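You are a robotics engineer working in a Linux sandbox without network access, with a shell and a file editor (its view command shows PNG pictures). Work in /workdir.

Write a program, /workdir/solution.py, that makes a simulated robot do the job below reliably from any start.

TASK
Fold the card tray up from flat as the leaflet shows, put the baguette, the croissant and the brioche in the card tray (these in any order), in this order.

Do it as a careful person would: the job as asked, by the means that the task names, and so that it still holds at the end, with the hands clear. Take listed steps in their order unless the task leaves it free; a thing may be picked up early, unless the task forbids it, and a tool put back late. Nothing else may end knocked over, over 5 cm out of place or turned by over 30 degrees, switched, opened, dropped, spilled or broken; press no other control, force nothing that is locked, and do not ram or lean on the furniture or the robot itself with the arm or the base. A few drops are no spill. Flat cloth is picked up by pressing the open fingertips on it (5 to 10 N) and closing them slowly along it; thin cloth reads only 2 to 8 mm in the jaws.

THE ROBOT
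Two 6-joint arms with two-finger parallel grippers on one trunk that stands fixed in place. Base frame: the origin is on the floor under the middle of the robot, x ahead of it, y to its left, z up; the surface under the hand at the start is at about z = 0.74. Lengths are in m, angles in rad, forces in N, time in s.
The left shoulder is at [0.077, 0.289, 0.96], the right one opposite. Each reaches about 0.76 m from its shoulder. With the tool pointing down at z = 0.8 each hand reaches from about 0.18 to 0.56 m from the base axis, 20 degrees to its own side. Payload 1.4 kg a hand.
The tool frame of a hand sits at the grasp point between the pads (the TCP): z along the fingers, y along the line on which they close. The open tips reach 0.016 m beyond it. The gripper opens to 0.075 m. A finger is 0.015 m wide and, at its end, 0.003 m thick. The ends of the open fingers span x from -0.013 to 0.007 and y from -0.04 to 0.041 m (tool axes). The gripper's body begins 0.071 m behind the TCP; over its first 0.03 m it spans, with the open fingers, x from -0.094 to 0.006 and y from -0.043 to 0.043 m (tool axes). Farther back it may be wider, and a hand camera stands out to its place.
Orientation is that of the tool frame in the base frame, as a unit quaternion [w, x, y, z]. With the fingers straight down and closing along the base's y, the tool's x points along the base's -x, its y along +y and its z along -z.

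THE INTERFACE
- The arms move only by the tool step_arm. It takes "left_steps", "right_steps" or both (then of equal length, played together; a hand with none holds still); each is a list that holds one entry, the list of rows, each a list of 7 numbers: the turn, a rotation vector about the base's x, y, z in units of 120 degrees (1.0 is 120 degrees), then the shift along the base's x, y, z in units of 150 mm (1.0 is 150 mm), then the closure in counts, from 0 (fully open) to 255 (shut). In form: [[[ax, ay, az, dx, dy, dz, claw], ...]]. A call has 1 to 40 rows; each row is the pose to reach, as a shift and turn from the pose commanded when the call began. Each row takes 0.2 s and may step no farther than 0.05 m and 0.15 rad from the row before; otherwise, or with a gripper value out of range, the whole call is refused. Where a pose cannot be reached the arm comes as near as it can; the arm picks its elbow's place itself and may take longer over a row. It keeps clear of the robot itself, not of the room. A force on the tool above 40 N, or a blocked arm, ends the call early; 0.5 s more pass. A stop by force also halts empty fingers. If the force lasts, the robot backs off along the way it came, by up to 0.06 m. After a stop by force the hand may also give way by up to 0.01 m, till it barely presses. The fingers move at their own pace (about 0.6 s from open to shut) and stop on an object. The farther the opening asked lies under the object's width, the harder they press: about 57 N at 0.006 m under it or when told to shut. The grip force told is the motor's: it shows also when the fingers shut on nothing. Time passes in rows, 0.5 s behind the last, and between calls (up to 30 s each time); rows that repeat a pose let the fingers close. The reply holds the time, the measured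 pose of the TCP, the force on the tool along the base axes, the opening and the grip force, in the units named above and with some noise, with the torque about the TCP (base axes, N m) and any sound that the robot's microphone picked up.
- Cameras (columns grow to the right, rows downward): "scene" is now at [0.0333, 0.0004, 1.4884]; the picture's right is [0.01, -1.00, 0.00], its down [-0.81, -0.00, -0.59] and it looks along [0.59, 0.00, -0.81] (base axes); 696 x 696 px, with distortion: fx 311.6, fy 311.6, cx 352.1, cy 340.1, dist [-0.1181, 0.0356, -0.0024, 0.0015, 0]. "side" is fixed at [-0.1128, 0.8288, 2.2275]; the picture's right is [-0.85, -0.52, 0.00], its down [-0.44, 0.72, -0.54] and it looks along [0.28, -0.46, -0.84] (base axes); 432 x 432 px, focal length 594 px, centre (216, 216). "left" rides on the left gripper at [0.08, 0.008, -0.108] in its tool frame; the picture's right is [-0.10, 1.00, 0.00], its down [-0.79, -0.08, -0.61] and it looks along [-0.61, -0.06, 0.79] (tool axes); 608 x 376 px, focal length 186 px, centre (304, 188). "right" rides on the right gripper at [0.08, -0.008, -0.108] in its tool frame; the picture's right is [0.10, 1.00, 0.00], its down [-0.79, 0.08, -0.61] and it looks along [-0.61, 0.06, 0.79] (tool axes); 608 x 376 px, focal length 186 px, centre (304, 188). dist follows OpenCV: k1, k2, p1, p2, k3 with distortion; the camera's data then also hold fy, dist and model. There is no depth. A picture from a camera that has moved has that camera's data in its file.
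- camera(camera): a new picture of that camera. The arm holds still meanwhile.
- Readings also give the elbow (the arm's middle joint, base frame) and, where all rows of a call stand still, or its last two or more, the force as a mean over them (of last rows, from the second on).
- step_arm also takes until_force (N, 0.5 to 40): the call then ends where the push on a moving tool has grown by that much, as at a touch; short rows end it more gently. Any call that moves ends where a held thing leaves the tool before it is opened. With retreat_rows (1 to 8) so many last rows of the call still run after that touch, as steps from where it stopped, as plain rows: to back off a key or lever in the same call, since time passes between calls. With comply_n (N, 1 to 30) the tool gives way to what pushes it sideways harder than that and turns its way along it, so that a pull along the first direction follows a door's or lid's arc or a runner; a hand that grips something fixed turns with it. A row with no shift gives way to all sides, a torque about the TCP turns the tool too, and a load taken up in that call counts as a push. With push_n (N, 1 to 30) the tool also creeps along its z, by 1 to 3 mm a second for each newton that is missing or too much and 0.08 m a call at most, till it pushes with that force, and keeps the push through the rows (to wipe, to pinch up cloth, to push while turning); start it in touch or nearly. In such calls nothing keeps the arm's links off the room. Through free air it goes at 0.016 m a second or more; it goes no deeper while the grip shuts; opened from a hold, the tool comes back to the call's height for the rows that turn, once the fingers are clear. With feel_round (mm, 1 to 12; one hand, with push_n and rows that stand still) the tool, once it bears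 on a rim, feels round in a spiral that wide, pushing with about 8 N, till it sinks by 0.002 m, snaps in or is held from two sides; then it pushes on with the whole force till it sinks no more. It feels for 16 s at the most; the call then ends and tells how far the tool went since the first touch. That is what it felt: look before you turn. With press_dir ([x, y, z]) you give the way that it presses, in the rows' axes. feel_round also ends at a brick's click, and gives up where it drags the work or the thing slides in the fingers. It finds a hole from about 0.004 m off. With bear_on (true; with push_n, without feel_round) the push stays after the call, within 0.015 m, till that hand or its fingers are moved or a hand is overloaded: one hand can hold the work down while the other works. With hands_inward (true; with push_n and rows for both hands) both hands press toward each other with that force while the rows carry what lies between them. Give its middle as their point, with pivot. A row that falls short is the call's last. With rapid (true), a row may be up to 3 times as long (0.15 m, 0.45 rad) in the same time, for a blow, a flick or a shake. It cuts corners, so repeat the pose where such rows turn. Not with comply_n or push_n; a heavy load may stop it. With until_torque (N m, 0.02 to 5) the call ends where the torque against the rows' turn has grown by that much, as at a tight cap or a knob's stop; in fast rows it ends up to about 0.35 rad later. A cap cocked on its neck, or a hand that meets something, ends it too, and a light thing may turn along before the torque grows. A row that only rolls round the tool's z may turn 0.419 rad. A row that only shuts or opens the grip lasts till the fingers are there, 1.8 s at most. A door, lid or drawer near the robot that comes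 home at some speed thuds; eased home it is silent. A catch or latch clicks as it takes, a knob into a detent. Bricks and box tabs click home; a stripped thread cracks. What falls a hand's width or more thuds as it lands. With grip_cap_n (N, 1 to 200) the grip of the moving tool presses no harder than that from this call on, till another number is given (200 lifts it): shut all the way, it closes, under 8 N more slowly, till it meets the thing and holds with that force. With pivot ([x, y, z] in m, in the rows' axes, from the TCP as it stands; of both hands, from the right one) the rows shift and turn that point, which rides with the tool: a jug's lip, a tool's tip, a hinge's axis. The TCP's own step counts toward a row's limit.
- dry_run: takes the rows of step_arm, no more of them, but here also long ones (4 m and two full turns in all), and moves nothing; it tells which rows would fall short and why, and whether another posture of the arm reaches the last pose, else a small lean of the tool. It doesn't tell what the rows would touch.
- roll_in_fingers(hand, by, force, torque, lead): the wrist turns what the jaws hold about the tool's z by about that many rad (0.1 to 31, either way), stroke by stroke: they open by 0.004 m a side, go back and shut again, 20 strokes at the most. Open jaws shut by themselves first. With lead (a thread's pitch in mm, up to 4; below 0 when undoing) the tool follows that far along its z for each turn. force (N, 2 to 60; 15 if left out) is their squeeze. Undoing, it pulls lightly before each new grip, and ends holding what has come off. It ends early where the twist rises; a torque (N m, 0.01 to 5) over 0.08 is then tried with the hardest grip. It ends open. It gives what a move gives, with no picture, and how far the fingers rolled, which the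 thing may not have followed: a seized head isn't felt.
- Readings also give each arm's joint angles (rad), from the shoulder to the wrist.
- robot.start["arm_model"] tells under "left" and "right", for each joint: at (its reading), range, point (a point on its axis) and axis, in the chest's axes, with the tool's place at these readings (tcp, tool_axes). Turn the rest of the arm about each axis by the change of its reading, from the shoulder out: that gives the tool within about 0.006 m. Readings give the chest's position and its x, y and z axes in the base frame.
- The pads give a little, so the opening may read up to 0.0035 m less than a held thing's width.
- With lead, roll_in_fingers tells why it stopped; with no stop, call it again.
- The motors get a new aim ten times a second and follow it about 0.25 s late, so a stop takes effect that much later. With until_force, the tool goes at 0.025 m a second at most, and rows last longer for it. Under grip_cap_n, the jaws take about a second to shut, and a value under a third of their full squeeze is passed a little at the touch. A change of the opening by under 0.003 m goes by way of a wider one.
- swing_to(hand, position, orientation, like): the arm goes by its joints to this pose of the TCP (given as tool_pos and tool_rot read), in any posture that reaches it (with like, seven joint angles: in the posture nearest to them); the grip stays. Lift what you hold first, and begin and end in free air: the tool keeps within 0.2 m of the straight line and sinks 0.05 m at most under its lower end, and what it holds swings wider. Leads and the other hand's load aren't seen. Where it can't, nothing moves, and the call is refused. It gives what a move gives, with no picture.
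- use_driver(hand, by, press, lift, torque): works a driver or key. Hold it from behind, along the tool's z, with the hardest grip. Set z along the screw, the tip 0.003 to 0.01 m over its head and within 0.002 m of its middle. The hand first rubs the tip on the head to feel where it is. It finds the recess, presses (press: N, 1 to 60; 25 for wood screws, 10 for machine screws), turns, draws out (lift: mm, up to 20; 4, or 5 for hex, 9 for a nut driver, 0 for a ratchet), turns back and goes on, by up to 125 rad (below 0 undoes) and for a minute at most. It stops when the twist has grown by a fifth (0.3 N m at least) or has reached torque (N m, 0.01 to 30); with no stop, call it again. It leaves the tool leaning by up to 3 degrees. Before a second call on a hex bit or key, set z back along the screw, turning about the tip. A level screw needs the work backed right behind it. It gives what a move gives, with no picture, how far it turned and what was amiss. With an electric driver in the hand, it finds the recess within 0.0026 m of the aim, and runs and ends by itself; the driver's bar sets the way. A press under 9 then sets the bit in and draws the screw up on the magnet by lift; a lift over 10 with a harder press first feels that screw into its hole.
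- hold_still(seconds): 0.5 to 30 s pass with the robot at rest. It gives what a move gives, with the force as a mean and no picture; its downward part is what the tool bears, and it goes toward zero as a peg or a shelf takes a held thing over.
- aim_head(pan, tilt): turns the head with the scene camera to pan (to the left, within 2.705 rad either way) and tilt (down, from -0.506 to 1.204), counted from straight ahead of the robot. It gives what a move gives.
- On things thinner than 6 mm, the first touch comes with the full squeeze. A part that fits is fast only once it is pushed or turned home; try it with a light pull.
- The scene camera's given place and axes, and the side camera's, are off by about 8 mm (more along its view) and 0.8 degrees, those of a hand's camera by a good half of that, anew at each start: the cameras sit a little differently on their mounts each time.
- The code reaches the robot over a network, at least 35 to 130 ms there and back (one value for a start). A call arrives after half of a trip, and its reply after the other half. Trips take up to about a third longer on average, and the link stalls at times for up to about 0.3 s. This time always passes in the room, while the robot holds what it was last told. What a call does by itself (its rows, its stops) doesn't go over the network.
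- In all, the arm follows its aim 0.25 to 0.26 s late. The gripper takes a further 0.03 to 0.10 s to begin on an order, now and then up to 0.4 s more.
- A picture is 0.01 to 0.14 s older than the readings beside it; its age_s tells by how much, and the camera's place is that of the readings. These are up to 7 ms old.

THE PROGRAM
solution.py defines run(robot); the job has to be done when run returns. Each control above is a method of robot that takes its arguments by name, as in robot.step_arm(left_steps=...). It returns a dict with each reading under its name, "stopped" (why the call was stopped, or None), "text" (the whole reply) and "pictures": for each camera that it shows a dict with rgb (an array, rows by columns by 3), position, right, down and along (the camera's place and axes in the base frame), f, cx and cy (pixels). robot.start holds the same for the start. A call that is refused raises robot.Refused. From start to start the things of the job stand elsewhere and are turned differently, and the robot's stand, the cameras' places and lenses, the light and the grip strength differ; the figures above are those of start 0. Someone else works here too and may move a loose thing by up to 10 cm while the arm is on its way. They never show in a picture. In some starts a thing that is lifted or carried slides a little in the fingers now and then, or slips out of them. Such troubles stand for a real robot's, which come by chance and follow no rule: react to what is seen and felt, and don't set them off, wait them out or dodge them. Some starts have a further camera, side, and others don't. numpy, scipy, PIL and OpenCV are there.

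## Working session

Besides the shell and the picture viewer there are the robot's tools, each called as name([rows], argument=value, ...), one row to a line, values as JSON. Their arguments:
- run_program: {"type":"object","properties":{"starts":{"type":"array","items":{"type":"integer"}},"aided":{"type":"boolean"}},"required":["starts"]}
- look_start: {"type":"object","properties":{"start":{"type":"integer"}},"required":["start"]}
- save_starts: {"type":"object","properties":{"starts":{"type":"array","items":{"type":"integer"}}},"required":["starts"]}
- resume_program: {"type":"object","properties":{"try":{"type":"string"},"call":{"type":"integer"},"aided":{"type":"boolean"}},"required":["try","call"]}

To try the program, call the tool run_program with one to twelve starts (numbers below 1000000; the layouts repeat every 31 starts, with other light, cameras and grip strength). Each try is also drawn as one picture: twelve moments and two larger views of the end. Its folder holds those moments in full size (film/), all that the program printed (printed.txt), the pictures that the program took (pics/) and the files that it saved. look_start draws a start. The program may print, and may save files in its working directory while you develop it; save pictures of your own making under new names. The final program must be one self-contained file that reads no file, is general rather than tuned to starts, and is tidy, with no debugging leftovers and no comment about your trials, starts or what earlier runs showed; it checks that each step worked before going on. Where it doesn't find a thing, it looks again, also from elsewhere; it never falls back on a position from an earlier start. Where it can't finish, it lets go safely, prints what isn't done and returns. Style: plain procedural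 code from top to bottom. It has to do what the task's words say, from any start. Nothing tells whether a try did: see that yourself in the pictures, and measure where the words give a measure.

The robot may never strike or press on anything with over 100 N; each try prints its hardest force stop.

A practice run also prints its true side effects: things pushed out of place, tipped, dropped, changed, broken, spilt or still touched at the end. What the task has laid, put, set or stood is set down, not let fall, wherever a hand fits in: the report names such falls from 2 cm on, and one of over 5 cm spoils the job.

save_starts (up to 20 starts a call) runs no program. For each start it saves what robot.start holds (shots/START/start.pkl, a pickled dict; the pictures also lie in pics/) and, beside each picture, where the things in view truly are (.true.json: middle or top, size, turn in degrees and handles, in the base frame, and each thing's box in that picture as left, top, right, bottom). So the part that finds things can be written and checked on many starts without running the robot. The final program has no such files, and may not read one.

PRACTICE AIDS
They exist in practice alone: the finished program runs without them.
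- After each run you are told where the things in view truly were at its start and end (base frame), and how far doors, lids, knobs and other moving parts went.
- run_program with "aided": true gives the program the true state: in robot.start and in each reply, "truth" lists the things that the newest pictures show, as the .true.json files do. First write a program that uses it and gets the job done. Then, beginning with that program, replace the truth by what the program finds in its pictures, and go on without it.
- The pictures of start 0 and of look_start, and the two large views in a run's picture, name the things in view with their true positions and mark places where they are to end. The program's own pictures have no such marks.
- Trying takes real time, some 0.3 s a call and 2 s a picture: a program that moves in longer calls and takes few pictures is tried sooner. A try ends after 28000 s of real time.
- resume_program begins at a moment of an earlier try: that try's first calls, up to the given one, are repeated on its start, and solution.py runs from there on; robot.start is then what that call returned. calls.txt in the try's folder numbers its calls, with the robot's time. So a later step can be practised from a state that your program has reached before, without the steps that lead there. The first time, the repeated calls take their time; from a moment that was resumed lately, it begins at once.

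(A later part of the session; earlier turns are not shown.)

```bash
cd /workdir; wc -l src/*.py; cat b.sh; cat src/a_arm.py
```

```text
  374 src/a_arm.py
  360 src/b_see.py
  596 src/c_fold.py
  286 src/d_bread.py
   57 src/dbg.py
   78 src/e_run.py
   14 src/m_a.py
    8 src/m_b.py
   19 src/m_r.py
   15 src/m_t.py
    8 src/m_w.py
 1815 total
./mk.sh src/a_arm.py src/dbg.py src/b_see.py src/c_fold.py src/d_bread.py src/e_run.py "$@"
"""Folds the card tray from its flat blank and puts the three breads in it.

Tray frame: origin in the middle of the base, x (v) across the tray and away from the robot,
y (u) along the tray and to the left, z up. Angles are in degrees, except those of the joints.
"""
from itertools import product
from types import SimpleNamespace

import cv2
import numpy as np
from scipy.ndimage import map_coordinates
from scipy.optimize import least_squares
from scipy.spatial.transform import Rotation

A = np.array
UP = A([0, 0, 1.0])
DOWN = np.diag([-1.0, 1, -1])
SIDE = {'left': 1, 'right': -1}
OTHER = {'left': 'right', 'right': 'left'}

# The arm: link lengths, joint ranges, joint stiffness (N m/rad) and the lag that friction causes (rad).
UPPER, FORE, FORE_OFFSET, WRIST = 0.264, 0.245, 0.0603, 0.0739
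TOOL = A([0.044, 0, 0.1662])
TIP = A([0.001, 0, 0.016])
LOW = A([-2.583, -1.535, 0.035, -1.535, 0.035, -2.059])
HIGH = A([3.019, 2.059, 3.054, 1.535, 3.106, 2.059])
STIFFNESS = A([80, 80, 80, 15, 12, 10.0])
LAG = A([7, 19, 16, 17, 14, 13]) * 1e-3

# Balls that cover forearm, wrist and hand: link, centre and radius in mm.
BALLS = A([[0, -5, -7, -13, 44], [0, -2, 3, -67, 47], [0, 0, 0, -120, 35], [0, 30, 0, -180, 40],
           [0, 60, -10, -256, 66], [1, 10, -19, 21, 20], [1, -55, 2, -25, 32], [1, -71, -18, 4, 21],
           [1, 10, -7, -69, 46], [2, 3, 19, -5, 53], [3, -107, 43, -87, 4], [3, -81, -22, -103, 16],
           [3, -34, 21, -91, 14], [3, -26, -56, -86, 6], [3, 121, -15, -132, 4], [3, -29, 66, -38, 14],
           [3, -3, -60, -18, 12], [3, 56, 1, -118, 13]]) * [1, 0.001, 0.001, 0.001, 0.001]

# Kept clear round the trunk's axis, and the farthest that a pressing hand is aimed past its place.
TRUNK, STRAIN = 0.142, 0.118

# Points on the underside of the gripper's body and on its camera, in the tool frame.
HULL = A([(x, y, z) for x in np.linspace(-0.094, 0.006, 6) for y in np.linspace(-0.043, 0.043, 5)
          for z in (-0.071, -0.1, -0.13)] + [(x, y, -0.095) for x in (0.06, 0.09, 0.11) for y in (-0.025, 0.025)]
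         + [(x * t, y * t, -0.071 * t) for x in (-0.08, -0.04, 0) for y in (-0.025, 0.025) for t in (0.55, 0.8)])

S = SimpleNamespace()


class Trouble(Exception):
    """A move was stopped, or a step did not work."""


# ---------------------------------------------------------------- geometry and kinematics

def turn_of(vector):
    return Rotation.from_rotvec(vector).as_matrix()


def vector_of(R):
    return Rotation.from_matrix(R).as_rotvec()


def polar(angle):
    return A([np.cos(np.radians(angle)), np.sin(np.radians(angle))])


def bearing(x, y):
    return (np.degrees(np.arctan2(y, x)) + 60) % 360 - 60


def rx(angle):
    c, s = polar(angle)
    return A([[1, 0, 0], [0, c, -s], [0, s, c]])


def ry(angle):
    c, s = polar(angle)
    return A([[c, 0, s], [0, 1, 0], [-s, 0, c]])


def rz(angle):
    c, s = polar(angle)
    return A([[c, -s, 0], [s, c, 0], [0, 0, 1]])


def yaw_of(R):
    return np.degrees(np.arctan2(R[1, 0], R[0, 0]))


def links(hand, joints):
    """Axes and origin of the forearm, the two wrist links and the tool."""
    s, q = SIDE[hand], np.degrees(joints)
    base = rz(-s * q[0])
    fore = base @ ry(q[1] + q[2])
    wrist = fore @ ry(q[3])
    roll = wrist @ rx(-s * (q[4] - 90))
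    tool = roll @ rz(-s * q[5])
    elbow = A([0.06, s * 0.3, 0.9595]) + base @ ([0.02, 0, 0] + ry(q[1]) @ [0, 0, UPPER])
    first = elbow + fore @ [-FORE_OFFSET, 0, FORE]
    second = first + wrist @ [0, 0, WRIST]
    return [(first, fore), (second, wrist), (second, roll), (second + tool @ TOOL, tool)]


def forward(hand, joints):
    return links(hand, joints)[-1]


def inverse(hand, p, R, straightest=1.0):
    """Joint angles for a pose of the TCP, and the cosine of the elbow's bend (over 1: out of reach)."""
    s = SIDE[hand]
    w = p - R @ TOOL - [0.06, s * 0.3, 0.9595]
    heading = np.arctan2(w[1], w[0])
    local = rz(-np.degrees(heading)) @ R
    pitch = np.arctan2(local[0, 2], local[2, 2]) % (2 * np.pi)
    tilt = -np.arcsin(np.clip(local[1, 2], -1, 1))
    roll = np.radians(yaw_of(rx(-np.degrees(tilt)) @ ry(-np.degrees(pitch)) @ local))
    r, z = np.hypot(w[0], w[1]) - 0.02 - WRIST * np.sin(pitch), w[2] - WRIST * np.cos(pitch)
    lower = np.hypot(FORE, FORE_OFFSET)
    stretch = (r * r + z * z - UPPER ** 2 - lower ** 2) / (2 * UPPER * lower)
    bend = np.arccos(np.clip(stretch, -1, straightest))
    shoulder = np.arctan2(r, z) - np.arctan2(lower * np.sin(bend), UPPER + lower * np.cos(bend))
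    elbow = bend + np.arctan2(FORE_OFFSET, FORE)
    return A([-s * heading, shoulder, elbow, pitch - shoulder - elbow, np.pi / 2 - s * tilt, -s * roll]), stretch


def tip_jacobian(hand, joints):
    def tip(q):
        p, R = forward(hand, q)
        return p + R @ TIP
    return (A([tip(joints + step) for step in np.eye(6) * 1e-5]) - tip(joints)).T / 1e-5


def wind_up(hand, joints, push):
    """How far the soft joints must be aimed past their place for the tip to push like this."""
    return tip_jacobian(hand, joints).T @ push / STIFFNESS if np.any(push) else np.zeros(6)


def balls(hand, joints):
    frames = A([np.c_[R * [1, SIDE[hand], 1], p] for p, R in links(hand, joints)])
    return np.einsum('kij,kj->ki', frames[BALLS[:, 0].astype(int)], np.c_[BALLS[:, 1:4], np.ones(len(BALLS))])


def shapes(hand, targets, farthest=0.88, careful=True):
    """The arm's balls at these targets, as it stands and as it is aimed; None if one is out of reach."""
    found = []
    for p, R, _, push in targets:
        joints, stretch = inverse(hand, p, R)
        for q in (joints, joints + wind_up(hand, joints, push)):
            if stretch > farthest or (q < LOW + 0.04).any() or (q > HIGH - 0.04).any():
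                return None
            found.append(balls(hand, q))
        if (np.hypot(*found[-2][:, :2].T) - BALLS[:, 4]).min() < TRUNK or careful and brushes(hand, p, R):
            return None
    return A(found)


def gap(one, other):
    apart = np.linalg.norm(one[:, None, :, None] - other[None, :, None], axis=-1)
    return (apart - BALLS[:, 4:] - BALLS[:, 4]).min()


def row(hand, p, R, claw):
    p0, R0 = S.aim[hand]
    return [*(vector_of(R @ R0.T) / np.radians(120)).tolist(), *((p - p0) / 0.15).tolist(), claw]


def passes(hand, targets, shape):
    """Whether the arm keeps clear of the robot's body at these targets, with a little to spare."""
    if (shape[..., 0] - BALLS[:, 4]).min() > 0.22:
        return True
    rows = [row(hand, A([0.36, SIDE[hand] * 0.25, 0.88]), targets[0][1], 0)]
    rows += [row(hand, p - [0.007, 0, 0], R, 0) for p, R, _, _ in targets]
    return 'body' not in S.robot.dry_run(**{hand + '_steps': [rows]})['text']


def plan(hand, rest, *works):
    """Picks an option (cost, key, targets) for the other hand and for each of this hand's works, arms apart."""
    def reachable(arm, options):
        found = [(cost, key, targets, shapes(arm, targets)) for cost, key, targets in options]
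        return [option for option in found if option[3] is not None]

    def price(option, other):
        room = gap(option[3], other[3])
        return option[0] + 100 * max(0.018 - room, 0) if room > 0.004 else np.inf

    rest, works = reachable(OTHER[hand], rest), [reachable(hand, work) for work in works]
    own = A([other[0] for other in rest])
    prices = [A([[price(option, other) for option in work] for other in rest]) for work in works]
    while rest and all(works):
        totals = own + sum(table.min(1) for table in prices)
        k = totals.argmin()
        if totals[k] == np.inf:
            break
        picks = [table[k].argmin() for table in prices]
        if not passes(OTHER[hand], *rest[k][2:]):
            own[k] = np.inf
        for table, work, pick in zip(prices, works, picks):
            if not passes(hand, *work[pick][2:]):
                table[:, pick] = np.inf
        if own[k] + sum(table[k, pick] for table, pick in zip(prices, picks)) < np.inf:
            log('plan', round(totals[k],2), rest[k][1][0], np.round(np.degrees(vector_of(rest[k][1][1]@DOWN))))  #D
            return [rest[k][1]] + [work[pick][1] for work, pick in zip(works, picks)]
        log('plan: body')  #D
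    raise Trouble('the two hands cannot both reach the tray')


# ---------------------------------------------------------------- moving

def keep(reply):
    if 'left_tool_pos' in reply:
        S.last = reply
    S.clicks += sum(line.count('click') for line in reply.get('text', '').splitlines() if line.startswith('heard'))
    note(reply)  #D
    return reply


def measured(hand):
    w, x, y, z = S.last[hand + '_tool_rot']
    return A(S.last[hand + '_tool_pos']), Rotation.from_quat([x, y, z, w]).as_matrix()


def opening(hand):
    return S.last[hand + '_opening']


def claw_for(width):
    return int(np.clip(round(255 * (1 - width / 0.075)), 0, 255))


def settle(hand, p, R):
    """Notes that the hand is aimed at this pose and pushes on nothing."""
    S.aim[hand] = S.goal[hand] = (A(p, float), R)
    S.push[hand], S.wound[hand] = np.zeros(3), np.zeros(6)


def check(reply):
    if reply['stopped'] or 'out of reach' in reply['text']:
        for hand in SIDE:
            settle(hand, *measured(hand))
        raise Trouble(reply['stopped'] or 'a pose is out of reach')


def swing(hand, p, R):
    x, y, z, w = Rotation.from_matrix(R).as_quat().tolist()
    like = np.insert(inverse(hand, A(p), R)[0], 2, 0).tolist()
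    reply = keep(S.robot.swing_to(hand=hand, position=A(p, float).tolist(), orientation=[w, x, y, z], like=like))
    settle(hand, p, R)
    check(reply)


def target(p, R, claw=None, push=(0, 0, 0)):
    return A(p, float), R, claw, A(push, float)


def between(a, b, count):
    turn = vector_of(b[1] @ a[1].T)
    return [(a[0] + (b[0] - a[0]) * t, turn_of(turn * t) @ a[1], b[2], a[3] + (b[3] - a[3]) * t)
            for t in np.arange(1, count + 1) / count]


def subdivide(starts, paths, step, twist, ramp, least):
    """Rows through the targets of each hand, in step with one another."""
    rows = {hand: [starts[hand]] for hand in paths}
    for targets in zip(*paths.values()):
        legs = {hand: (rows[hand][-1], (p, R, rows[hand][-1][2] if claw is None else claw, push))
                for hand, (p, R, claw, push) in zip(paths, targets)}
        count = max(max(np.linalg.norm(b[0] - a[0]) / step, np.linalg.norm(vector_of(b[1] @ a[1].T)) / twist,
                        np.linalg.norm(b[3] - a[3]) / ramp, least) for a, b in legs.values())
        for hand, (a, b) in legs.items():
            rows[hand] += between(a, b, int(np.ceil(count - 1e-6)))
    return {hand: rows[hand][1:] for hand in paths}


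def lead(hand, rows, gain):
    """Aims that make the soft, rubbing joints follow the rows and push as the rows ask. The elbow stays bent."""
    now = inverse(hand, *measured(hand))[0]
    aim = inverse(hand, *S.aim[hand])[0] - S.wound[hand]
    lag, aims = LAG * gain, []
    for p, R, claw, push in rows:
        wanted = inverse(hand, p, R, 0.945)[0]
        moving = abs(wanted - now) > 3e-4
        aim = np.where(moving, wanted + lag * np.sign(wanted - now), np.clip(aim, wanted - lag, wanted + lag))
        now = np.where(moving, wanted, now)
        S.wound[hand] = wind_up(hand, wanted, push)
        aims.append(target(*forward(hand, aim + S.wound[hand]), claw))
    return aims


def off_the_body(hand, aims):
    """The aims, those nearest to the robot moved out a little if the arm would meet its body."""
    room = A([(balls(hand, inverse(hand, p, R)[0])[:, 0] - BALLS[:, 4]).min() for p, R, _, _ in aims])
    nearest = np.nonzero(room < min(room.min() + 0.02, 0.22))[0]
    for _ in range(4 if len(nearest) and min(aim[0][2] for aim in aims) < 0.87 else 0):
        rows = [row(hand, *aims[k][:3]) for k in nearest[-40:]]
        if 'body' not in S.robot.dry_run(**{hand + '_steps': [rows]})['text']:
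            break
        log('  nudge', hand, round(room.min(), 3))  #D
        for k in nearest:
            aims[k][0][0] += 0.003
    return aims


def play(paths, step=0.02, twist=0.08, ramp=3.0, least=1, gain=0.9, **options):
    """Moves hands through their targets (TCP, axes, claw, push). A hand left out keeps its push."""
    rows = subdivide({h: (*S.goal[h], S.claw[h], S.push[h]) for h in paths}, paths, step, twist, ramp, least)
    aims = subdivide({h: target(*S.aim[h], S.claw[h]) for h in paths},
                     {h: off_the_body(h, lead(h, rows[h], gain)) for h in paths}, 0.048, 0.145, 1, 1)
    for hand in paths:
        S.goal[hand], S.push[hand] = rows[hand][-1][:2], rows[hand][-1][3]
    for first in range(0, len(aims[hand]), 40):
        steps = {}
        for hand in paths:
            part = aims[hand][first:first + 40]
            steps[hand + '_steps'] = [[row(hand, *aim[:3]) for aim in part]]
            S.aim[hand], S.claw[hand] = part[-1][:2], part[-1][2]
        reply = keep(S.robot.step_arm(**steps, **options))
        if 'left the tool' in (reply['stopped'] or ''):
            bearing_down = {h: [target(*S.goal[h], push=S.push[h])] for h in SIDE if h not in paths and S.push[h].any()}
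            for hand in SIDE:
                settle(hand, *measured(hand))
            for _ in range(3):
                if not bearing_down or not play(bearing_down, gain=0)['stopped']:
                    break
            return reply
        check(reply)
    return reply


def go(hand, targets, **how):
    return play({hand: targets}, **how)


def travel(hand, targets):
    return go(hand, targets, step=0.04, twist=0.13)


def picture(camera):
    return {**keep(S.robot.camera(camera=camera))['pictures'][camera], 'name': camera}


def give(R, push):
    """How far the fingertip stays behind its reading when it pushes."""
    return 0.0003 * push - 0.0002 * R[:, 2] * (R[:, 2] @ push)


def on_tray(hand, place, R, claw=None, push=(0, 0, 0), point=TIP):
    """Target that brings a point of the tool to a place; place, axes and push are in the tray frame."""
    origin, T = S.frame[hand]
    push, axes = A(push, float), S.tilt[hand] @ T @ R
    return target(origin + T @ (place + give(R, push) - R @ (point - TIP)) - axes @ TIP, axes, claw, T @ push)


def axes_on_tray(hand):
    return S.frame[hand][1].T @ S.tilt[hand].T @ measured(hand)[1]


def tip_on_tray(hand, point=TIP):
    (origin, T), (p, R) = S.frame[hand], measured(hand)
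    return T.T @ (p + R @ TIP - give(R, S.push[hand]) - origin) + axes_on_tray(hand) @ (point - TIP)


def felt(hand):
    """The tip's push in the tray frame, from how far the joints stay behind their aim."""
    joints = inverse(hand, *measured(hand))[0]
    behind = inverse(hand, *S.aim[hand])[0] - joints
    behind -= np.clip(behind, -LAG / 2, LAG / 2)
    weighted = tip_jacobian(hand, joints).T / (STIFFNESS * LAG)[:, None]
    return S.frame[hand][1].T @ np.linalg.lstsq(weighted, behind / LAG, rcond=None)[0]


def pointing(hand, lean=0, pitch=0, yaw=0):
    """Fingers down and closing along the tray (yaw 90: across it), leaning to the hand's side and to the robot."""
    return ry(-pitch) @ rx(-SIDE[hand] * lean) @ rz(-SIDE[hand] * yaw) @ DOWN
```

```bash
cd /workdir; cat src/c_fold.py
```

```text
# ---------------------------------------------------------------- holding and shifting the tray

def brushes(hand, p, R):
    """Whether the gripper's body would touch the table, the bread or a panel that stands up."""
    (origin, T), hull = S.frame[hand], p + HULL @ R.T
    v, u, z = ((hull - origin) @ T).T
    hit = (z < 0.012) | (z < 0.07) & (abs(turned(hull[:, :2] - S.board[0], -S.board[1])) < BOARD[2]).all(1)
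    for k in (1, -1):
        if ('wall', k) in S.standing:
            hit |= (abs(k * v - 0.092) < 0.02) & (abs(u) < 0.2) & (z < 0.048)
        if ('ears', k) in S.standing:
            hit |= (abs(k * u - 0.108) < 0.018) & (abs(v) < 0.1) & (z < 0.055)
    return hit.any()


def holds(hand, places, push):
    """Options for pressing the tray down at one of the places (cost, place)."""
    options = []
    for (cost, place), lean, pitch in product(places, (15, 25, 35, 45, 53), (0, 15, 30)):
        place, R = A([*place, 0.001]), pointing(hand, lean, pitch)
        p, axes, _, force = on_tray(hand, place, R, push=push)
        joints = inverse(hand, p, axes)[0]
        share = min(1, STRAIN / np.linalg.norm(forward(hand, joints + wind_up(hand, joints, force))[0] - p))
        options.append((cost + abs(lean - 30) / 100 + pitch / 60 + 3 * (1 - share), (place, R, share * A(push)),
                        [target(p, axes, push=share * force), on_tray(hand, place + 0.055 * UP, R)]))
    return options


def hold(hand, place, R, push):
    travel(hand, [on_tray(hand, place + [-0.02, SIDE[hand] * 0.04, 0.11], R, 255)])
    go(hand, [on_tray(hand, place + [-0.005, SIDE[hand] * 0.005, 0.06], R)])
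    locate(hand)
    go(hand, [on_tray(hand, place + 0.008 * UP, R, 255)])
    go(hand, [on_tray(hand, place, R, push=-2 * UP)], least=3)
    go(hand, [on_tray(hand, place, R, push=push[2] * UP)])
    go(hand, [target(measured(hand)[0], S.goal[hand][1], None, S.frame[hand][1] @ push)], gain=0)
    log('hold', where(hand), S.last[hand + '_wrist_force'])  #D


def lift_off(hands):
    """Takes the push off the tips where they stand, then raises them."""
    for hand in hands:
        S.goal[hand] = measured(hand)[0], S.goal[hand][1]
    play({h: [target(*S.goal[h], push=-3 * UP), target(S.goal[h][0] + 0.012 * UP, S.goal[h][1])] for h in hands}, least=3)
    play({h: [target(S.goal[h][0] + 0.05 * UP, S.goal[h][1])] for h in hands})


def aside(hand):
    (p, R), origin, side = S.goal[hand], S.frame[hand][0], SIDE[hand]
    y = side * max(side * origin[1] + 0.22, 0.06)
    if side * (p[1] - y) < -0.01:
        travel(hand, [target([*p[:2], max(p[2], 0.87)], R), target([min(origin[0], 0.36), y, 0.88], R)])
    elif p[2] < 0.86:
        travel(hand, [target([*p[:2], 0.88], R)])


def drag(way, turn):
    """Slides the tray over the table under the fingertips."""
    def options(hand, places):
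        (origin, T), found = S.frame[hand], []
        for (cost, place), lean, pitch in product(places, (15, 30, 45), (10, 25, 40)):
            place, R = A([*place, 0.001]), pointing(hand, lean, pitch)
            tips = origin + T @ place + 0.08 * UP, origin + T @ place, origin + way + rz(turn) @ T @ place + 0.06 * UP
            found.append((cost + (lean + pitch) / 60, (place, T.T @ R), [target(tip - R @ TIP, R) for tip in tips]))
        return found

    def places(side):
        across = (0.14, 0.18) if S.angle['top', side] == 0 else (0.06,)
        return [(-v * 5 + u, (v, side * u)) for u in across for v in (0, -0.05)]

    try:
        grips = dict(zip(('right', 'left'), plan('left', options('right', places(-1)), options('left', places(1)))))
    except Trouble:
        alone = [(cost, hand, grip) for hand in SIDE for cost, grip, targets in options(hand, [(0, (0, 0))])
                 if shapes(hand, targets) is not None]
        if not alone:
            raise
        _, hand, grip = min(alone, key=lambda option: option[0])
        grips, turn = {hand: grip}, 0
        aside(OTHER[hand])
    for hand in grips:
        aside(hand)
    for hand, (place, R) in grips.items():
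        travel(hand, [on_tray(hand, place + 0.11 * UP, R, 255), on_tray(hand, place + 0.08 * UP, R)])
        locate(hand)
    misplaced = (S.tray[0] - np.mean([S.frame[hand][0] for hand in grips], 0)) * [1, 1, 0]
    goal, way = S.tray[0] + way, way + misplaced - np.clip(misplaced, -0.012, 0.012)
    play({hand: [on_tray(hand, place + 0.008 * UP, R, 255)] for hand, (place, R) in grips.items()})
    play({hand: [on_tray(hand, place, R, push=-6 * UP)] for hand, (place, R) in grips.items()}, ramp=1)
    paths, tips = {hand: [] for hand in grips}, {hand: tip_on_tray(hand) for hand in grips}
    for hand in grips:
        origin, T = S.frame[hand]
        for t in np.linspace(0, 1, 4 + int(np.linalg.norm(way) / 0.008 + abs(turn) / 3)):
            S.frame[hand] = origin + t * way, rz(t * turn) @ T
            move = way + (rz(turn * (t + 0.5)) - rz(turn * (t - 0.5))) @ T @ tips[hand]
            pull = S.frame[hand][1].T @ (move * [3.6 if move[0] > 0 else 6, 4.5, 0]) / max(np.linalg.norm(move), 0.004)
            paths[hand].append(on_tray(hand, tips[hand], T.T @ rz(-t * turn) @ T @ grips[hand][1], push=pull - 6 * UP))
    play(paths, ramp=1.5)
    S.tray = goal, rz(turn) @ S.tray[1]
    lift_off(grips)
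    survey()


def room_to_board(middle, yaw, board):
    """The gap between the bread board and the tray, were they to lie so. The blank needs room for a finger as well."""
    board = np.float32(board[0] + turned(BOARD, board[1]))
    tray = hull_of(middle + turned(footprint(S.angle) if S.loading else np.vstack([footprint({}), [0, -0.225]]), yaw))
    return min(-cv2.pointPolygonTest(one, corner.tolist(), True)
               for one, other in ((board, tray), (tray, board)) for corner in other)


def place_for_tray(x, board):
    """The place at this distance that is nearest to the middle and leaves room to the board, on the way there too."""
    middle, yaw = S.tray[0][:2], yaw_of(S.tray[1])
    passing = min(0.008, room_to_board(middle, yaw, board))
    least, room = (0.03, 0.035) if S.loading else (0.11, 0.018)
    for y in np.arange(least, 0.5, 0.005):
        goal = A([x, y])
        if room_to_board(goal, 0, board) > room and all(
                room_to_board(middle + t * (goal - middle), (1 - t) * yaw, board) >= passing for t in (0.25, 0.5, 0.75)):
            return goal
    return A([x, middle[1]])


def shift(x, nearer, farther, askew=3, board=None):
    """Lays the tray square at about this distance from the robot."""
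    for _ in range(4):
        way, yaw = place_for_tray(x, board or S.board) - S.tray[0][:2], yaw_of(S.tray[1])
        log('shift', way + S.tray[0][:2], way, -yaw)  #D
        if -farther < way[0] < nearer and -0.02 < way[1] < 0.008 and abs(yaw) < askew:
            return
        drag(np.r_[way, 0], -yaw)


def push_board(way):
    """Pushes the bread board by its edge with the open fingertips, as nearly this way as they keep it straight.

    Tells whether a hand reaches that edge.
    """
    (middle, yaw), heading = S.board, bearing(*way)
    side = int(round((heading - yaw) / 90))
    normal = yaw + 90 * side
    along = polar(np.clip(heading, normal - 18, normal + 18))
    start = middle - along * (BOARD[2][side % 2] / (along @ polar(normal)) + 0.03)
    ends = [to_tray(np.r_[start + length * along, TABLE]) for length in (0, 0.03 + way @ along)]
    T, options = S.tray[1], []
    push = T.T @ np.r_[4 * along, 0]
    for hand, (flip, pitch), roll in product(SIDE, ((0, 0), (0, 15), (0, -12), (0, 30), (180, 32), (180, 42)), (0, 4, -4)):
        R = T.T @ rz(normal) @ ry(-pitch) @ rx(roll) @ rz(180 - flip) @ DOWN
        targets = [on_tray(hand, end + z * UP, R, push=push) for end in ends for z in (0, 0.09)]
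        if shapes(hand, targets, 0.92, False) is not None:
            options.append((abs(pitch - 5) + 3 * abs(roll) + 10 * (hand == 'left'), hand, R))
    if not options:
        return False
    _, hand, R = min(options, key=lambda option: option[0])
    log('push', hand, _, way, ends)  #D
    ferry(hand, ends[0] + 0.1 * UP, R, step=0.04, twist=0.13)
    go(hand, [on_tray(hand, ends[0] + 0.03 * UP, R, 0)])
    above = touch_down(hand, ends[0], R)
    if above > 0.018:
        raise Trouble('the fingers do not get behind the bread board')
    start, end = (place + above * UP for place in ends)
    go(hand, [on_tray(hand, start + 0.005 * push, R, push=push / 2 - 4 * UP), on_tray(hand, end, R, push=push - 4 * UP)],
       step=0.008, least=2)
    log('  pushed', where(hand), felt(hand))  #D
    end = tip_on_tray(hand) - push * 0.004
    go(hand, [on_tray(hand, end, R), on_tray(hand, end + 0.1 * UP, R)], least=3)
    return True


def drag_board(way):
    """Slides the bread board under the shut fingertips, which press on a free part of its top and slip a little."""
    breads = [hull_of(middle + loaf(name, yaw)) for name, (middle, yaw) in find_breads(survey()).items()]
    (middle, yaw), way = S.board, np.r_[way, 0] @ S.tray[1]
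    along, centre = way / np.linalg.norm(way), to_tray(np.r_[middle, TABLE + 0.012])
    way, push, options = way + 0.025 * along, 12 * along - 21 * UP, []
    spots = product(*np.linspace(-1, 1, 9) * (BOARD[2][:, None] - 0.024))
    for spot, hand, lean, pitch in product(spots, SIDE, (0, 15, 30), (0, 15, 30)):
        place, R = to_tray(np.r_[middle + turned(A(spot), yaw), TABLE + 0.012]), pointing(hand, lean, pitch)
        low = [point[:2].tolist() for point in place + (np.vstack([HULL, TIP, -TIP]) - TIP) @ R.T if point[2] < 0.07]
        room = min([0.04] + [-cv2.pointPolygonTest(bread, point, True) for bread in breads for point in low])
        lever, ahead = abs(np.cross(place - centre, along)[2]), (place - centre) @ along
        if room > 0.018:
            options.append((12 * lever + 3 * max(ahead, 0) + (lean + pitch) / 90 - 60 * room, hand, place, R))
    for _, hand, place, R in sorted(options, key=lambda option: option[0]):
        targets = [on_tray(hand, end + z * UP, R, push=push * (z == 0)) for end in (place, place + way) for z in (0, 0.08)]
        if shapes(hand, targets, 0.86, False) is not None:
            break
    else:
        raise Trouble('the bread board is out of reach')
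    log('push on top', hand, _, way, place - centre, np.degrees(vector_of(R @ DOWN)).round())  #D
    ferry(hand, place + 0.08 * UP, R, step=0.04, twist=0.13)
    go(hand, [on_tray(hand, place + z * UP, R, 255) for z in (0.08, 0.03)], least=3)
    if touch_down(hand, place, R) > 0.018:
        raise Trouble('the fingers do not get onto the bread board')
    place = tip_on_tray(hand)
    go(hand, [on_tray(hand, place, R, push=push[2] * UP), on_tray(hand, place, R, push=push),
              on_tray(hand, place + way, R, push=push)], step=0.008, ramp=1.5)
    log('  pushed', tip_on_tray(hand) - place, felt(hand))  #D
    lift_off([hand])


def move_board(way):
    if S.board_home is None:
        S.board_home = S.board
    if not push_board(way):
        drag_board(way)
    survey()


def return_board():
    for tolerance in (0.025, 0.025, 0.025, 0.03, 0.035, 0.04):
        if S.board_home is None or np.linalg.norm(S.board_home[0] - S.board[0]) < tolerance:
            return
        move_board(S.board_home[0] - S.board[0])
    raise Trouble('the bread board is not back in its place')


def make_room(x):
    """Slides the bread board to the right if it lies where the tray has to be for both hands to reach it."""
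    for _ in range(4):
        lack = place_for_tray(x, S.board)[1] - 0.16
        if lack < 0.03:
            return
        move_board(A([0, -lack]))


def clear_up():
    """Draws the finished tray well onto the table and within reach of the bread, and out of the board's place."""
    shift(max(0.385, S.edge + 0.11), 0.015, 0.02, 10, S.board_home)


def first_look():
    """Sets the head camera right by what the left hand sees from close by."""
    travel('left', [on_tray('left', A([0, 0, z]), S.tray[1].T @ pointing('left', 15, 10), 0) for z in (0.13, 0.07)])
    locate('left')
    S.bias += (S.frame['left'][0] - S.tray[0]) * [1, 1, 0]
    log('bias', S.bias, S.edge)  #D


# ---------------------------------------------------------------- folding

def stroke(hand, axis, side, crease, sideways, R):
    """Helpers that place the back of the inner finger by its way out from a crease and its height."""
    out = np.eye(3)[axis] * side
    base = out * crease + np.eye(3)[1 - axis] * sideways
    inward = -np.sign(out @ R[:, 1])

    def point(width):
        return TIP + [0, inward * (width / 2 + 0.0025), 0]

    def aim(d, z, push_out=0, push_up=0, width=0, axes=R):
        return on_tray(hand, base + d * out + z * UP, axes, claw_for(width), push_out * out + push_up * UP, point(width))

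    def tip():
        place = tip_on_tray(hand, point(max(opening(hand), 0))) - base
        return A([place @ out, place[2]])

    def correct(d, z):
        origin, T = S.frame[hand]
        S.frame[hand] = origin + T @ (d * out + z * UP), T

    def st(tag): F=felt(hand); log('  ',tag,np.round(tip()*1000,1),A([F@out,F[2]]).round(1),round(opening(hand)*1000,1),angs())  #D
    S.st=st  #D
    return aim, tip, correct


def feel_table(hand, aim, tip, correct, d, floor=-0.001):
    go(hand, [aim(d, floor + 0.007), aim(d, floor, 0, -4)], least=3, ramp=0.8)
    S.st('down')  #D
    correct(0, np.clip(tip()[1] - floor, -0.007, 0.007))


def meet_edge(hand, aim, d, z, press):
    """Brings the tip sideways against a panel's edge."""
    go(hand, [aim(d + 0.014, z + 0.006)], least=3)
    go(hand, [aim(d + 0.01, z + 0.002, 0, -press / 2), aim(d + 0.005, z, -press / 2, -press),
              aim(d, z, -2.5 - press / 2, -press)], ramp=0.6, least=2)
    S.st('meet')  #D
    go(hand, [aim(d, z, -6 - press / 2, -press)], ramp=1.2)
    S.st('push')  #D


SPREAD, EAR_LENGTH = 0.066, 0.0849

# Where the inner pad's end belongs, out from the crease and up, and the opening, to hold a long wall by its faces.
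BY_FACES = -0.001, 0.01, 0.002

# The fingertip's way as it lifts an ear: out from the crease, height, and the push outward and upward.
POP = (0.084, 0.01, -11.5, 1), (0.083, 0.018, -10, 1), (0.08, 0.028, -7.5, 0.5), (0.073, 0.04, -4.5, 0), (0.062, 0.052, -1, 0)


def at_wall(a, u, lean):
    """Targets for the left hand rolled inward about a long wall's crease; out and up place the inner pad's end."""
    def pose(roll, out, up, width, claw=None, press=0):
        Q = ry(-a * roll)
        return on_tray('left', A([a * WALL, u, 0.001]) + Q @ [a * (out + width / 2), 0, up],
                       Q @ pointing('left', lean, 0, 90), claw, -press * UP)
    def st(tag):  #D
        w=opening('left'); Rm=axes_on_tray('left'); s=np.sign(a*Rm[0,1]); pts=[tip_on_tray('left',TIP+[0,k*s*w/2,0]) for k in (-1,1)]  #D
        log('  ',tag,*['%.0f,%.1f'%((a*p[0]-WALL)*1000,p[2]*1000) for p in pts],'w',round(w*1000,1),'roll',round(np.degrees(np.arctan2(a*Rm[0,2],-Rm[2,2]))),A(S.last['left_wrist_force']).round(),S.last['left_gripper_force'],S.last['right_wrist_force'][2],angs())  #D
    S.st=st  #D
    return pose


def buckle(hand, aim, tip, correct, length, on_table, steps, rows):
    """Pushes a flat panel's end toward its crease and lifts it through the steps, so that it stays off the table."""
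    low, press = (-0.001, 4) if on_table else (-0.005, 0)
    travel(hand, [aim(length + 0.014, 0.06)])
    if on_table:
        feel_table(hand, aim, tip, correct, length + 0.014)
    meet_edge(hand, aim, length, low, press)
    go(hand, [aim(length, low, -12, -press), aim(length, low, -12, 0), aim(length, 0.004, -12, 1)], ramp=1.5, least=2)
    S.st('lift')  #D
    go(hand, [aim(*step) for step in steps], least=rows)
    S.st('rise')  #D
    go(hand, [aim(length + 0.005, 0.055), aim(length + 0.005, 0.08)])
    S.st('free')  #D


def flat_in_jaws():
    return 0.0006 < opening('left') < 0.005


def raise_wall(a, pose, farthest):
    """Pinches the raised ear by its edges and rolls the wall up by it, till the ear tips flat between the pads.

    Tells whether it did.
    """
    travel('left', [pose(0, -0.012, 0.08, SPREAD, claw_for(SPREAD))])
    for _ in range(7):
        go('left', [pose(0, -0.012, 0.02, SPREAD, claw_for(SPREAD)), pose(0, -0.012, 0.003, SPREAD)], least=2)
        go('left', [pose(0, 0.003, 0.003, 0.028, claw_for(0.022))], least=7, grip_cap_n=50)
        S.st('shut')  #D
        pinch = 0.003, 0.003, opening('left')
        if opening('left') < 0.027:
            pinch = BY_FACES
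            go('left', [pose(0, *pinch, 255)], least=6)
            S.st('faces')  #D
        if opening('left') < 0.0006:
            break
        S.angle['wall', a] = 40
        S.unsure.add(('wall', a))
        go('left', [pose(roll, *pinch, 255, 2) for roll in np.linspace(10, farthest, 4)])
        S.st('rolled')  #D
        if flat_in_jaws():
            go('left', [pose(roll, *BY_FACES) for roll in np.linspace(farthest - 10, 0, 4)])
            return True
        go('left', [pose(farthest, -0.008, 0.014, 0.055, claw_for(0.055)), pose(farthest / 2, -0.01, 0.018, 0.055)], least=3)
    go('left', [pose(0, -0.008, up, 0.03, claw_for(0.03)) for up in (0.012, 0.08)], least=3)
    return False


def crease_wall(pose, farthest):
    """Grips a wall by its faces and holds it far over, so that it springs back to upright."""
    go('left', [target(*S.goal['left'], claw_for(0.024))], least=2)
    go('left', [pose(0, -0.008, 0.01, 0.024)])
    S.st('round')  #D
    go('left', [pose(0, *BY_FACES, 255)], least=7, grip_cap_n=50)
    S.st('grip')  #D
    if flat_in_jaws():
        go('left', [pose(roll, *BY_FACES, press=2) for roll in np.linspace(10, farthest, 6)])
        keep(S.robot.hold_still(seconds=6))
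        S.st('held')  #D
        go('left', [pose(roll, *BY_FACES) for roll in np.linspace(farthest - 10, -3, 5)])
    if not flat_in_jaws():
        raise Trouble('a long wall is not in the fingers')
    go('left', [pose(-3, -0.015, 0.012, 0.03, claw_for(0.03))], least=3)
    go('left', [pose(0, -0.015, 0.075, 0.03)])
    S.st('up')  #D


def fold_wall(a):
    S.standing.add(('wall', a))
    pokes, pinches, grips = [], [], []
    for lean, pitch in product((0, 10), (0, 10, 20)):
        aim = stroke('left', 1, 1, EAR, a * 0.106, pointing('left', lean, pitch))[0]
        pokes.append(((lean + pitch) / 30, (lean, pitch), [aim(0.1, 0.08), aim(0.1, 0), aim(0.085, 0, -12, -4), aim(0.06, 0.05)]))
    for lean, roll in product((0, 15), (50, 44, 38)):
        pose = at_wall(a, 0.155, lean)
        pinches.append((lean / 30 + (50 - roll) / 12, (lean, roll), [pose(0, -0.012, 0.08, SPREAD), pose(0, 0, 0, SPREAD), pose(roll, 0, 0, 0.04)]))
    for u, lean, roll in product((0.155, 0.08, 0.04), (0, 15, 22, 28), range(46, 61, 2)):
        pose = at_wall(a, u, lean)
        grips.append((lean / 200 - u + (60 - roll) / 5, (u, lean, roll), [pose(0, 0, 0.07, 0), pose(roll, 0, 0.01, 0, press=2)]))
    places = [(u * 5 + abs(v - 0.02) * 5, (v, u)) for u in (-0.03, -0.06, -0.09) for v in (-0.02, 0.02, 0.05)
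              if S.tray[0][0] + v > S.edge + 0.04]
    held, poke, pinch, grip = plan('left', holds('right', places, (0, 3, -18)), pokes, pinches, grips)
    log(poke, pinch, grip)  #D
    aside('left')
    hold('right', *held)
    for again in range(4):
        aim, tip, correct = stroke('left', 1, 1, EAR, a * 0.106, pointing('left', *poke))
        travel('left', [on_tray('left', A([a * 0.05, 0.18, 0.09]), pointing('left', *poke), 255)])
        locate('left')
        S.unsure.add(('ear', a, 1))
        if again or S.angle['wall', a] == 0:
            buckle('left', aim, tip, correct, EAR_LENGTH, S.tray[0][0] + a * 0.1 > S.edge, POP, 2)
        if raise_wall(a, at_wall(a, 0.155, pinch[0]), pinch[1]):
            break
    else:
        raise Trouble('a long wall does not come up')
    crease_wall(at_wall(a, *grip[:2]), grip[2])
    S.angle['wall', a] = 85
    aside('left')
    lift_off(['right'])


def fold_ears(hand):
    """Sweeps the two ears at one end far round, so that they spring back to lie along the end.

    The first push is low and far out, or the wall would tip in and jam the ear on the flap.
    """
    b = SIDE[hand]

    def sweep(a, angle, poses, z=None, push=0):
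        (c, s), done = polar(angle), np.interp(angle, [35, 125], [0, 1])
        radius, z = 0.07 - 0.012 * done, z or np.interp(angle, [-5, 40], [0.013, 0.018])
        return on_tray(hand, A([a * (WALL + 0.003 - radius * s), b * (EAR + radius * c), z]),
                       pointing(hand, *(poses[0] + done * (poses[1] - poses[0]))), 255, push * A([-a * c, -b * s, 0]))

    def options(a):
        last = list(product((0, 15, 30), (0, 10, 20), (0, 45)))
        if a > 0:
            pairs = [((lean + 20 - pitch) / 60 + yaw / 100, A([(lean, pitch, yaw)] * 2)) for lean, pitch, yaw in last]
        else:
            pairs = [((lean + pitch) / 60 + yaw / 100 + (15 - first) / 15, A([(lean, first, 90), (lean, pitch, yaw)]))
                     for lean, pitch, yaw in last for first in (15, 8, 0)]
        return [(cost, poses, [sweep(a, angle, poses, z) for angle, z in ((-32, 0.08), (-32, 0), (35, 0), (80, 0), (150, 0))]) for cost, poses in pairs]

    sides = [a for a in (1, -1) if S.angle['ear', a, b] < 70]
    grip, *chosen = plan(hand, holds(OTHER[hand], [(abs(u - 0.03) * 8, (0, -b * u)) for u in (0, 0.03, 0.06)], (0, 0, -9)), *map(options, sides))
    aside(hand)
    hold(OTHER[hand], *grip)
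    for a, poses in zip(sides, chosen):
        travel(hand, [on_tray(hand, A([a * 0.04, b * 0.17, 0.09]), pointing(hand, *poses[1]), 255)])
        locate(hand)
        S.unsure.add(('ear', a, b))
        for _ in range(3):
            go(hand, [sweep(a, -32, poses, 0.08), sweep(a, -32, poses, 0.025)])
            go(hand, [sweep(a, -32, poses)], least=4)
            go(hand, [sweep(a, angle, poses, push=0.5) for angle in range(-20, 41, 10)], least=2)
            log('   ear', where(hand), S.last[hand+'_wrist_force'], angs())  #D
            go(hand, [sweep(a, angle, poses, push=0.5) for angle in range(50, 151, 10)])
            log('   ear', where(hand), angs())  #D
            far_round = b * tip_on_tray(hand)[1] < 0.075
            go(hand, [sweep(a, angle, poses[[1, 1]]) for angle in (130, 110, 85, 65)] + [sweep(a, 65, poses[[1, 1]], 0.08)])
            if far_round:
                break
        else:
            raise Trouble('an ear does not go round')
        S.angle['ear', a, b] = 85
    S.standing.add(('ears', b))
    aside(hand)
    lift_off([OTHER[hand]])


# The fingertip's way as it kinks an end flap at its first crease and lays the inner wall far over, given like POP.
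KINK = ((0.09, 0.01, -9.5, 1), (0.088, 0.02, -7, 1), (0.083, 0.031, -5.5, 0.5), (0.075, 0.04, -5, 0), (0.066, 0.044, -4, 0),
        (0.054, 0.045, -3.5, 0), (0.044, 0.041, -3, 0), (0.034, 0.035, -3, -1), (0.026, 0.029, -2.5, -2), (0.023, 0.021, -2, -3),
        (0.05, 0.04, 0, 0))

# The inner fingertip's way over an end that stands half up: out from the crease, height and opening in mm.
ROLL = A([(55, 57, 0), (30, 57, 10), (10, 57, 36), (-10, 54, 38), (-22, 51, 36), (-27, 48, 34)])


def raise_flap(hand, aim):
    """Grips the inner wall, which stands up from the table, and pulls the flap upright; whether it was in the jaws."""
    def arc(angle, out=0):
        return aim(*(HEIGHT * polar(angle) + [-0.0025, 0.026]), out)

    go(hand, [aim(0.026, z, width=0.05) for z in (0.08, 0.05)])
    go(hand, [aim(0.026, 0.022, width=0.05)], least=4)
    S.st('round')  #D
    go(hand, [arc(4)], least=6, grip_cap_n=50)
    S.st('grip')  #D
    held = 0.0006 < opening(hand) < 0.012
    if held:
        go(hand, [arc(angle, out) for angle, out in ((15, -1), (30, -1), (50, -1.5), (70, -2), (92, -3))], least=4)
        S.st('arc')  #D
        keep(S.robot.hold_still(seconds=2))
        go(hand, [arc(70), arc(45)], least=2)
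        S.st('back')  #D
    go(hand, [target(*S.goal[hand], claw_for(0.03))], least=3)
    go(hand, [aim(0.012, 0.1, width=0.03)])
    S.st('free')  #D
    return held


def roll_flap(hand, aim, tip, pitch, lean):
    """Pushes the flap over the ears and its inner wall down, the outer finger backing it; whether that went down.

    Where it rests on the ears, the finger works it to and fro until it drops.
    """
    R = pointing(hand, lean, pitch)
    go(hand, [aim(0.06, 0.1, axes=R)])
    go(hand, [aim(d, z, -1, 0, width, R) for d, z, width in ROLL / 1000], least=4)
    S.st('rolled')  #D
    for d, out, down in ((-25, 0, 2), (-23, 1, 4), (-19, 3, 5), (-25, -1, 7), (-19, 4, 9), (-25, -1, 12), (-19, 4, 14)):
        go(hand, [aim(d / 1000, 0.036, out, -down, 0.031, pointing(hand, 0.6 * lean, pitch))], least=4)
        S.st((d, out, down))  #D
        if tip()[1] < 0.038:
            break
    else:
        return False
    for _ in range(4):
        if tip()[1] < 0.028:
            break
        go(hand, [aim(-0.022, 0.025, 0.5, -down, 0.027, pointing(hand, 3, pitch))], least=3)
        S.st((25, down))  #D
        down += 2.5
    return tip()[1] < 0.033


def pinch_end(hand, aim):
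    """Squeezes the inner wall against the outer one, first midway, then at its foot; whether both were in the jaws."""
    def squeeze(z, down, force):
        p, R, _, _ = aim(-0.008, z, 0, 0, 0.007)
        go(hand, [target(p, R, 255, -down * UP)], least=6, grip_cap_n=force)
        S.st(('shut', z))  #D

    squeeze(0.02, 4, 40)
    doubled = 0.0047 < opening(hand) < 0.02
    if doubled:
        go(hand, [aim(-0.018, 0.02, 0, 0, 0.022)], least=3)
        S.st('eased')  #D
        go(hand, [aim(-0.018, 0.011, 0, -1, 0.022)], least=4)
        S.st('low')  #D
        squeeze(0.011, 0, 55)
        doubled = 0.0047 < opening(hand) < 0.01
        go(hand, [target(*S.goal[hand], 255)], least=5, grip_cap_n=8)
        S.st('light')  #D
        go(hand, [target(S.goal[hand][0] - 0.008 * UP, S.goal[hand][1], 255, -12 * UP)], least=6)
        S.st('pressed')  #D
    p, R = measured(hand)[0], S.goal[hand][1]
    go(hand, [target(p, R, 255, -2 * UP)], least=3)
    go(hand, [target(p, R, claw_for(opening(hand) + 0.02))], least=3, grip_cap_n=50)
    S.st('open')  #D
    go(hand, [aim(-0.017, 0.09, width=0.027)])
    S.st('up')  #D
    return doubled


def press_ridge(hand):
    """Presses on the top of an end, which clicks its tabs home."""
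    R, ridge = pointing(hand, 0, 0, 90), A([0, SIDE[hand] * 0.1085, 0.045])
    travel(hand, [on_tray(hand, ridge + 0.05 * UP, R, 60)])
    go(hand, [on_tray(hand, ridge + 0.005 * UP, R)], least=4)
    go(hand, [on_tray(hand, ridge, R, push=-14 * UP)], ramp=2)
    log('ridge', where(hand), angs())  #D
    lift_off([hand])


def fold_end(hand):
    b = SIDE[hand]
    scoops, rolls = [], []
    for pitch in (0, 10, 20, 30):
        aim = stroke(hand, 1, b, END, 0.005, pointing(hand, 0, pitch))[0]
        scoops.append((pitch / 40, pitch, [aim(0.11, 0.05), aim(0.092, 0, -12, -4), aim(0, 0.064, -3), aim(-0.008, 0.004, 0, -3, 0.007)]))
    for pitch, lean in product((0, 10, 20, 30), (28, 22, 15)):
        aim = stroke(hand, 1, b, END, 0.005, pointing(hand, lean, pitch))[0]
        rolls.append((pitch / 40 + (28 - lean) / 20, (pitch, lean), [aim(0.07, 0.06), aim(-0.025, 0.036, -1, -8, 0.031)]))
    places = [(abs(u - 0.03) * 8, (0, -b * u)) for u in (0.01, 0.03, 0.05)]
    grip, scoop, roll = plan(hand, holds(OTHER[hand], places, (0, b * 4, -18)), scoops, rolls)
    log(scoop, roll)  #D
    aim, tip, correct = stroke(hand, 1, b, END, 0.005, pointing(hand, 0, scoop))
    aside(hand)
    hold(OTHER[hand], *grip)
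    travel(hand, [aim(0.1, 0.11), aim(0.1, 0.06)])
    locate(hand)
    S.unsure.add(('outer', b))
    for _ in range(4 if S.angle['outer', b] == 0 else 0):
        S.clicks, S.angle['top', b] = 0, 45
        buckle(hand, aim, tip, correct, FLAP, True, KINK, 4)
        if raise_flap(hand, aim):
            S.angle['outer', b] = 45
            break
    if S.angle['outer', b] == 0:
        raise Trouble('an end flap does not come up')
    for _ in range(3):
        if roll_flap(hand, aim, tip, *roll) and pinch_end(hand, aim):
            break
        go(hand, [aim(tip()[0], 0.1, width=opening(hand))])
        S.st('again')  #D
    else:
        raise Trouble('an end does not roll over')
    aside(hand)
    lift_off([OTHER[hand]])
    if S.clicks < 2:
        aside(OTHER[hand])
        press_ridge(hand)
    log('CLICKS', S.clicks); ang()  #D
    if S.clicks < 2:
        raise Trouble('the tabs of an end have not clicked home')
    S.angle.update({(name, b): 90 for name in ('outer', 'top', 'inner')})
    S.loading = S.angle['inner', -b] == 90
```

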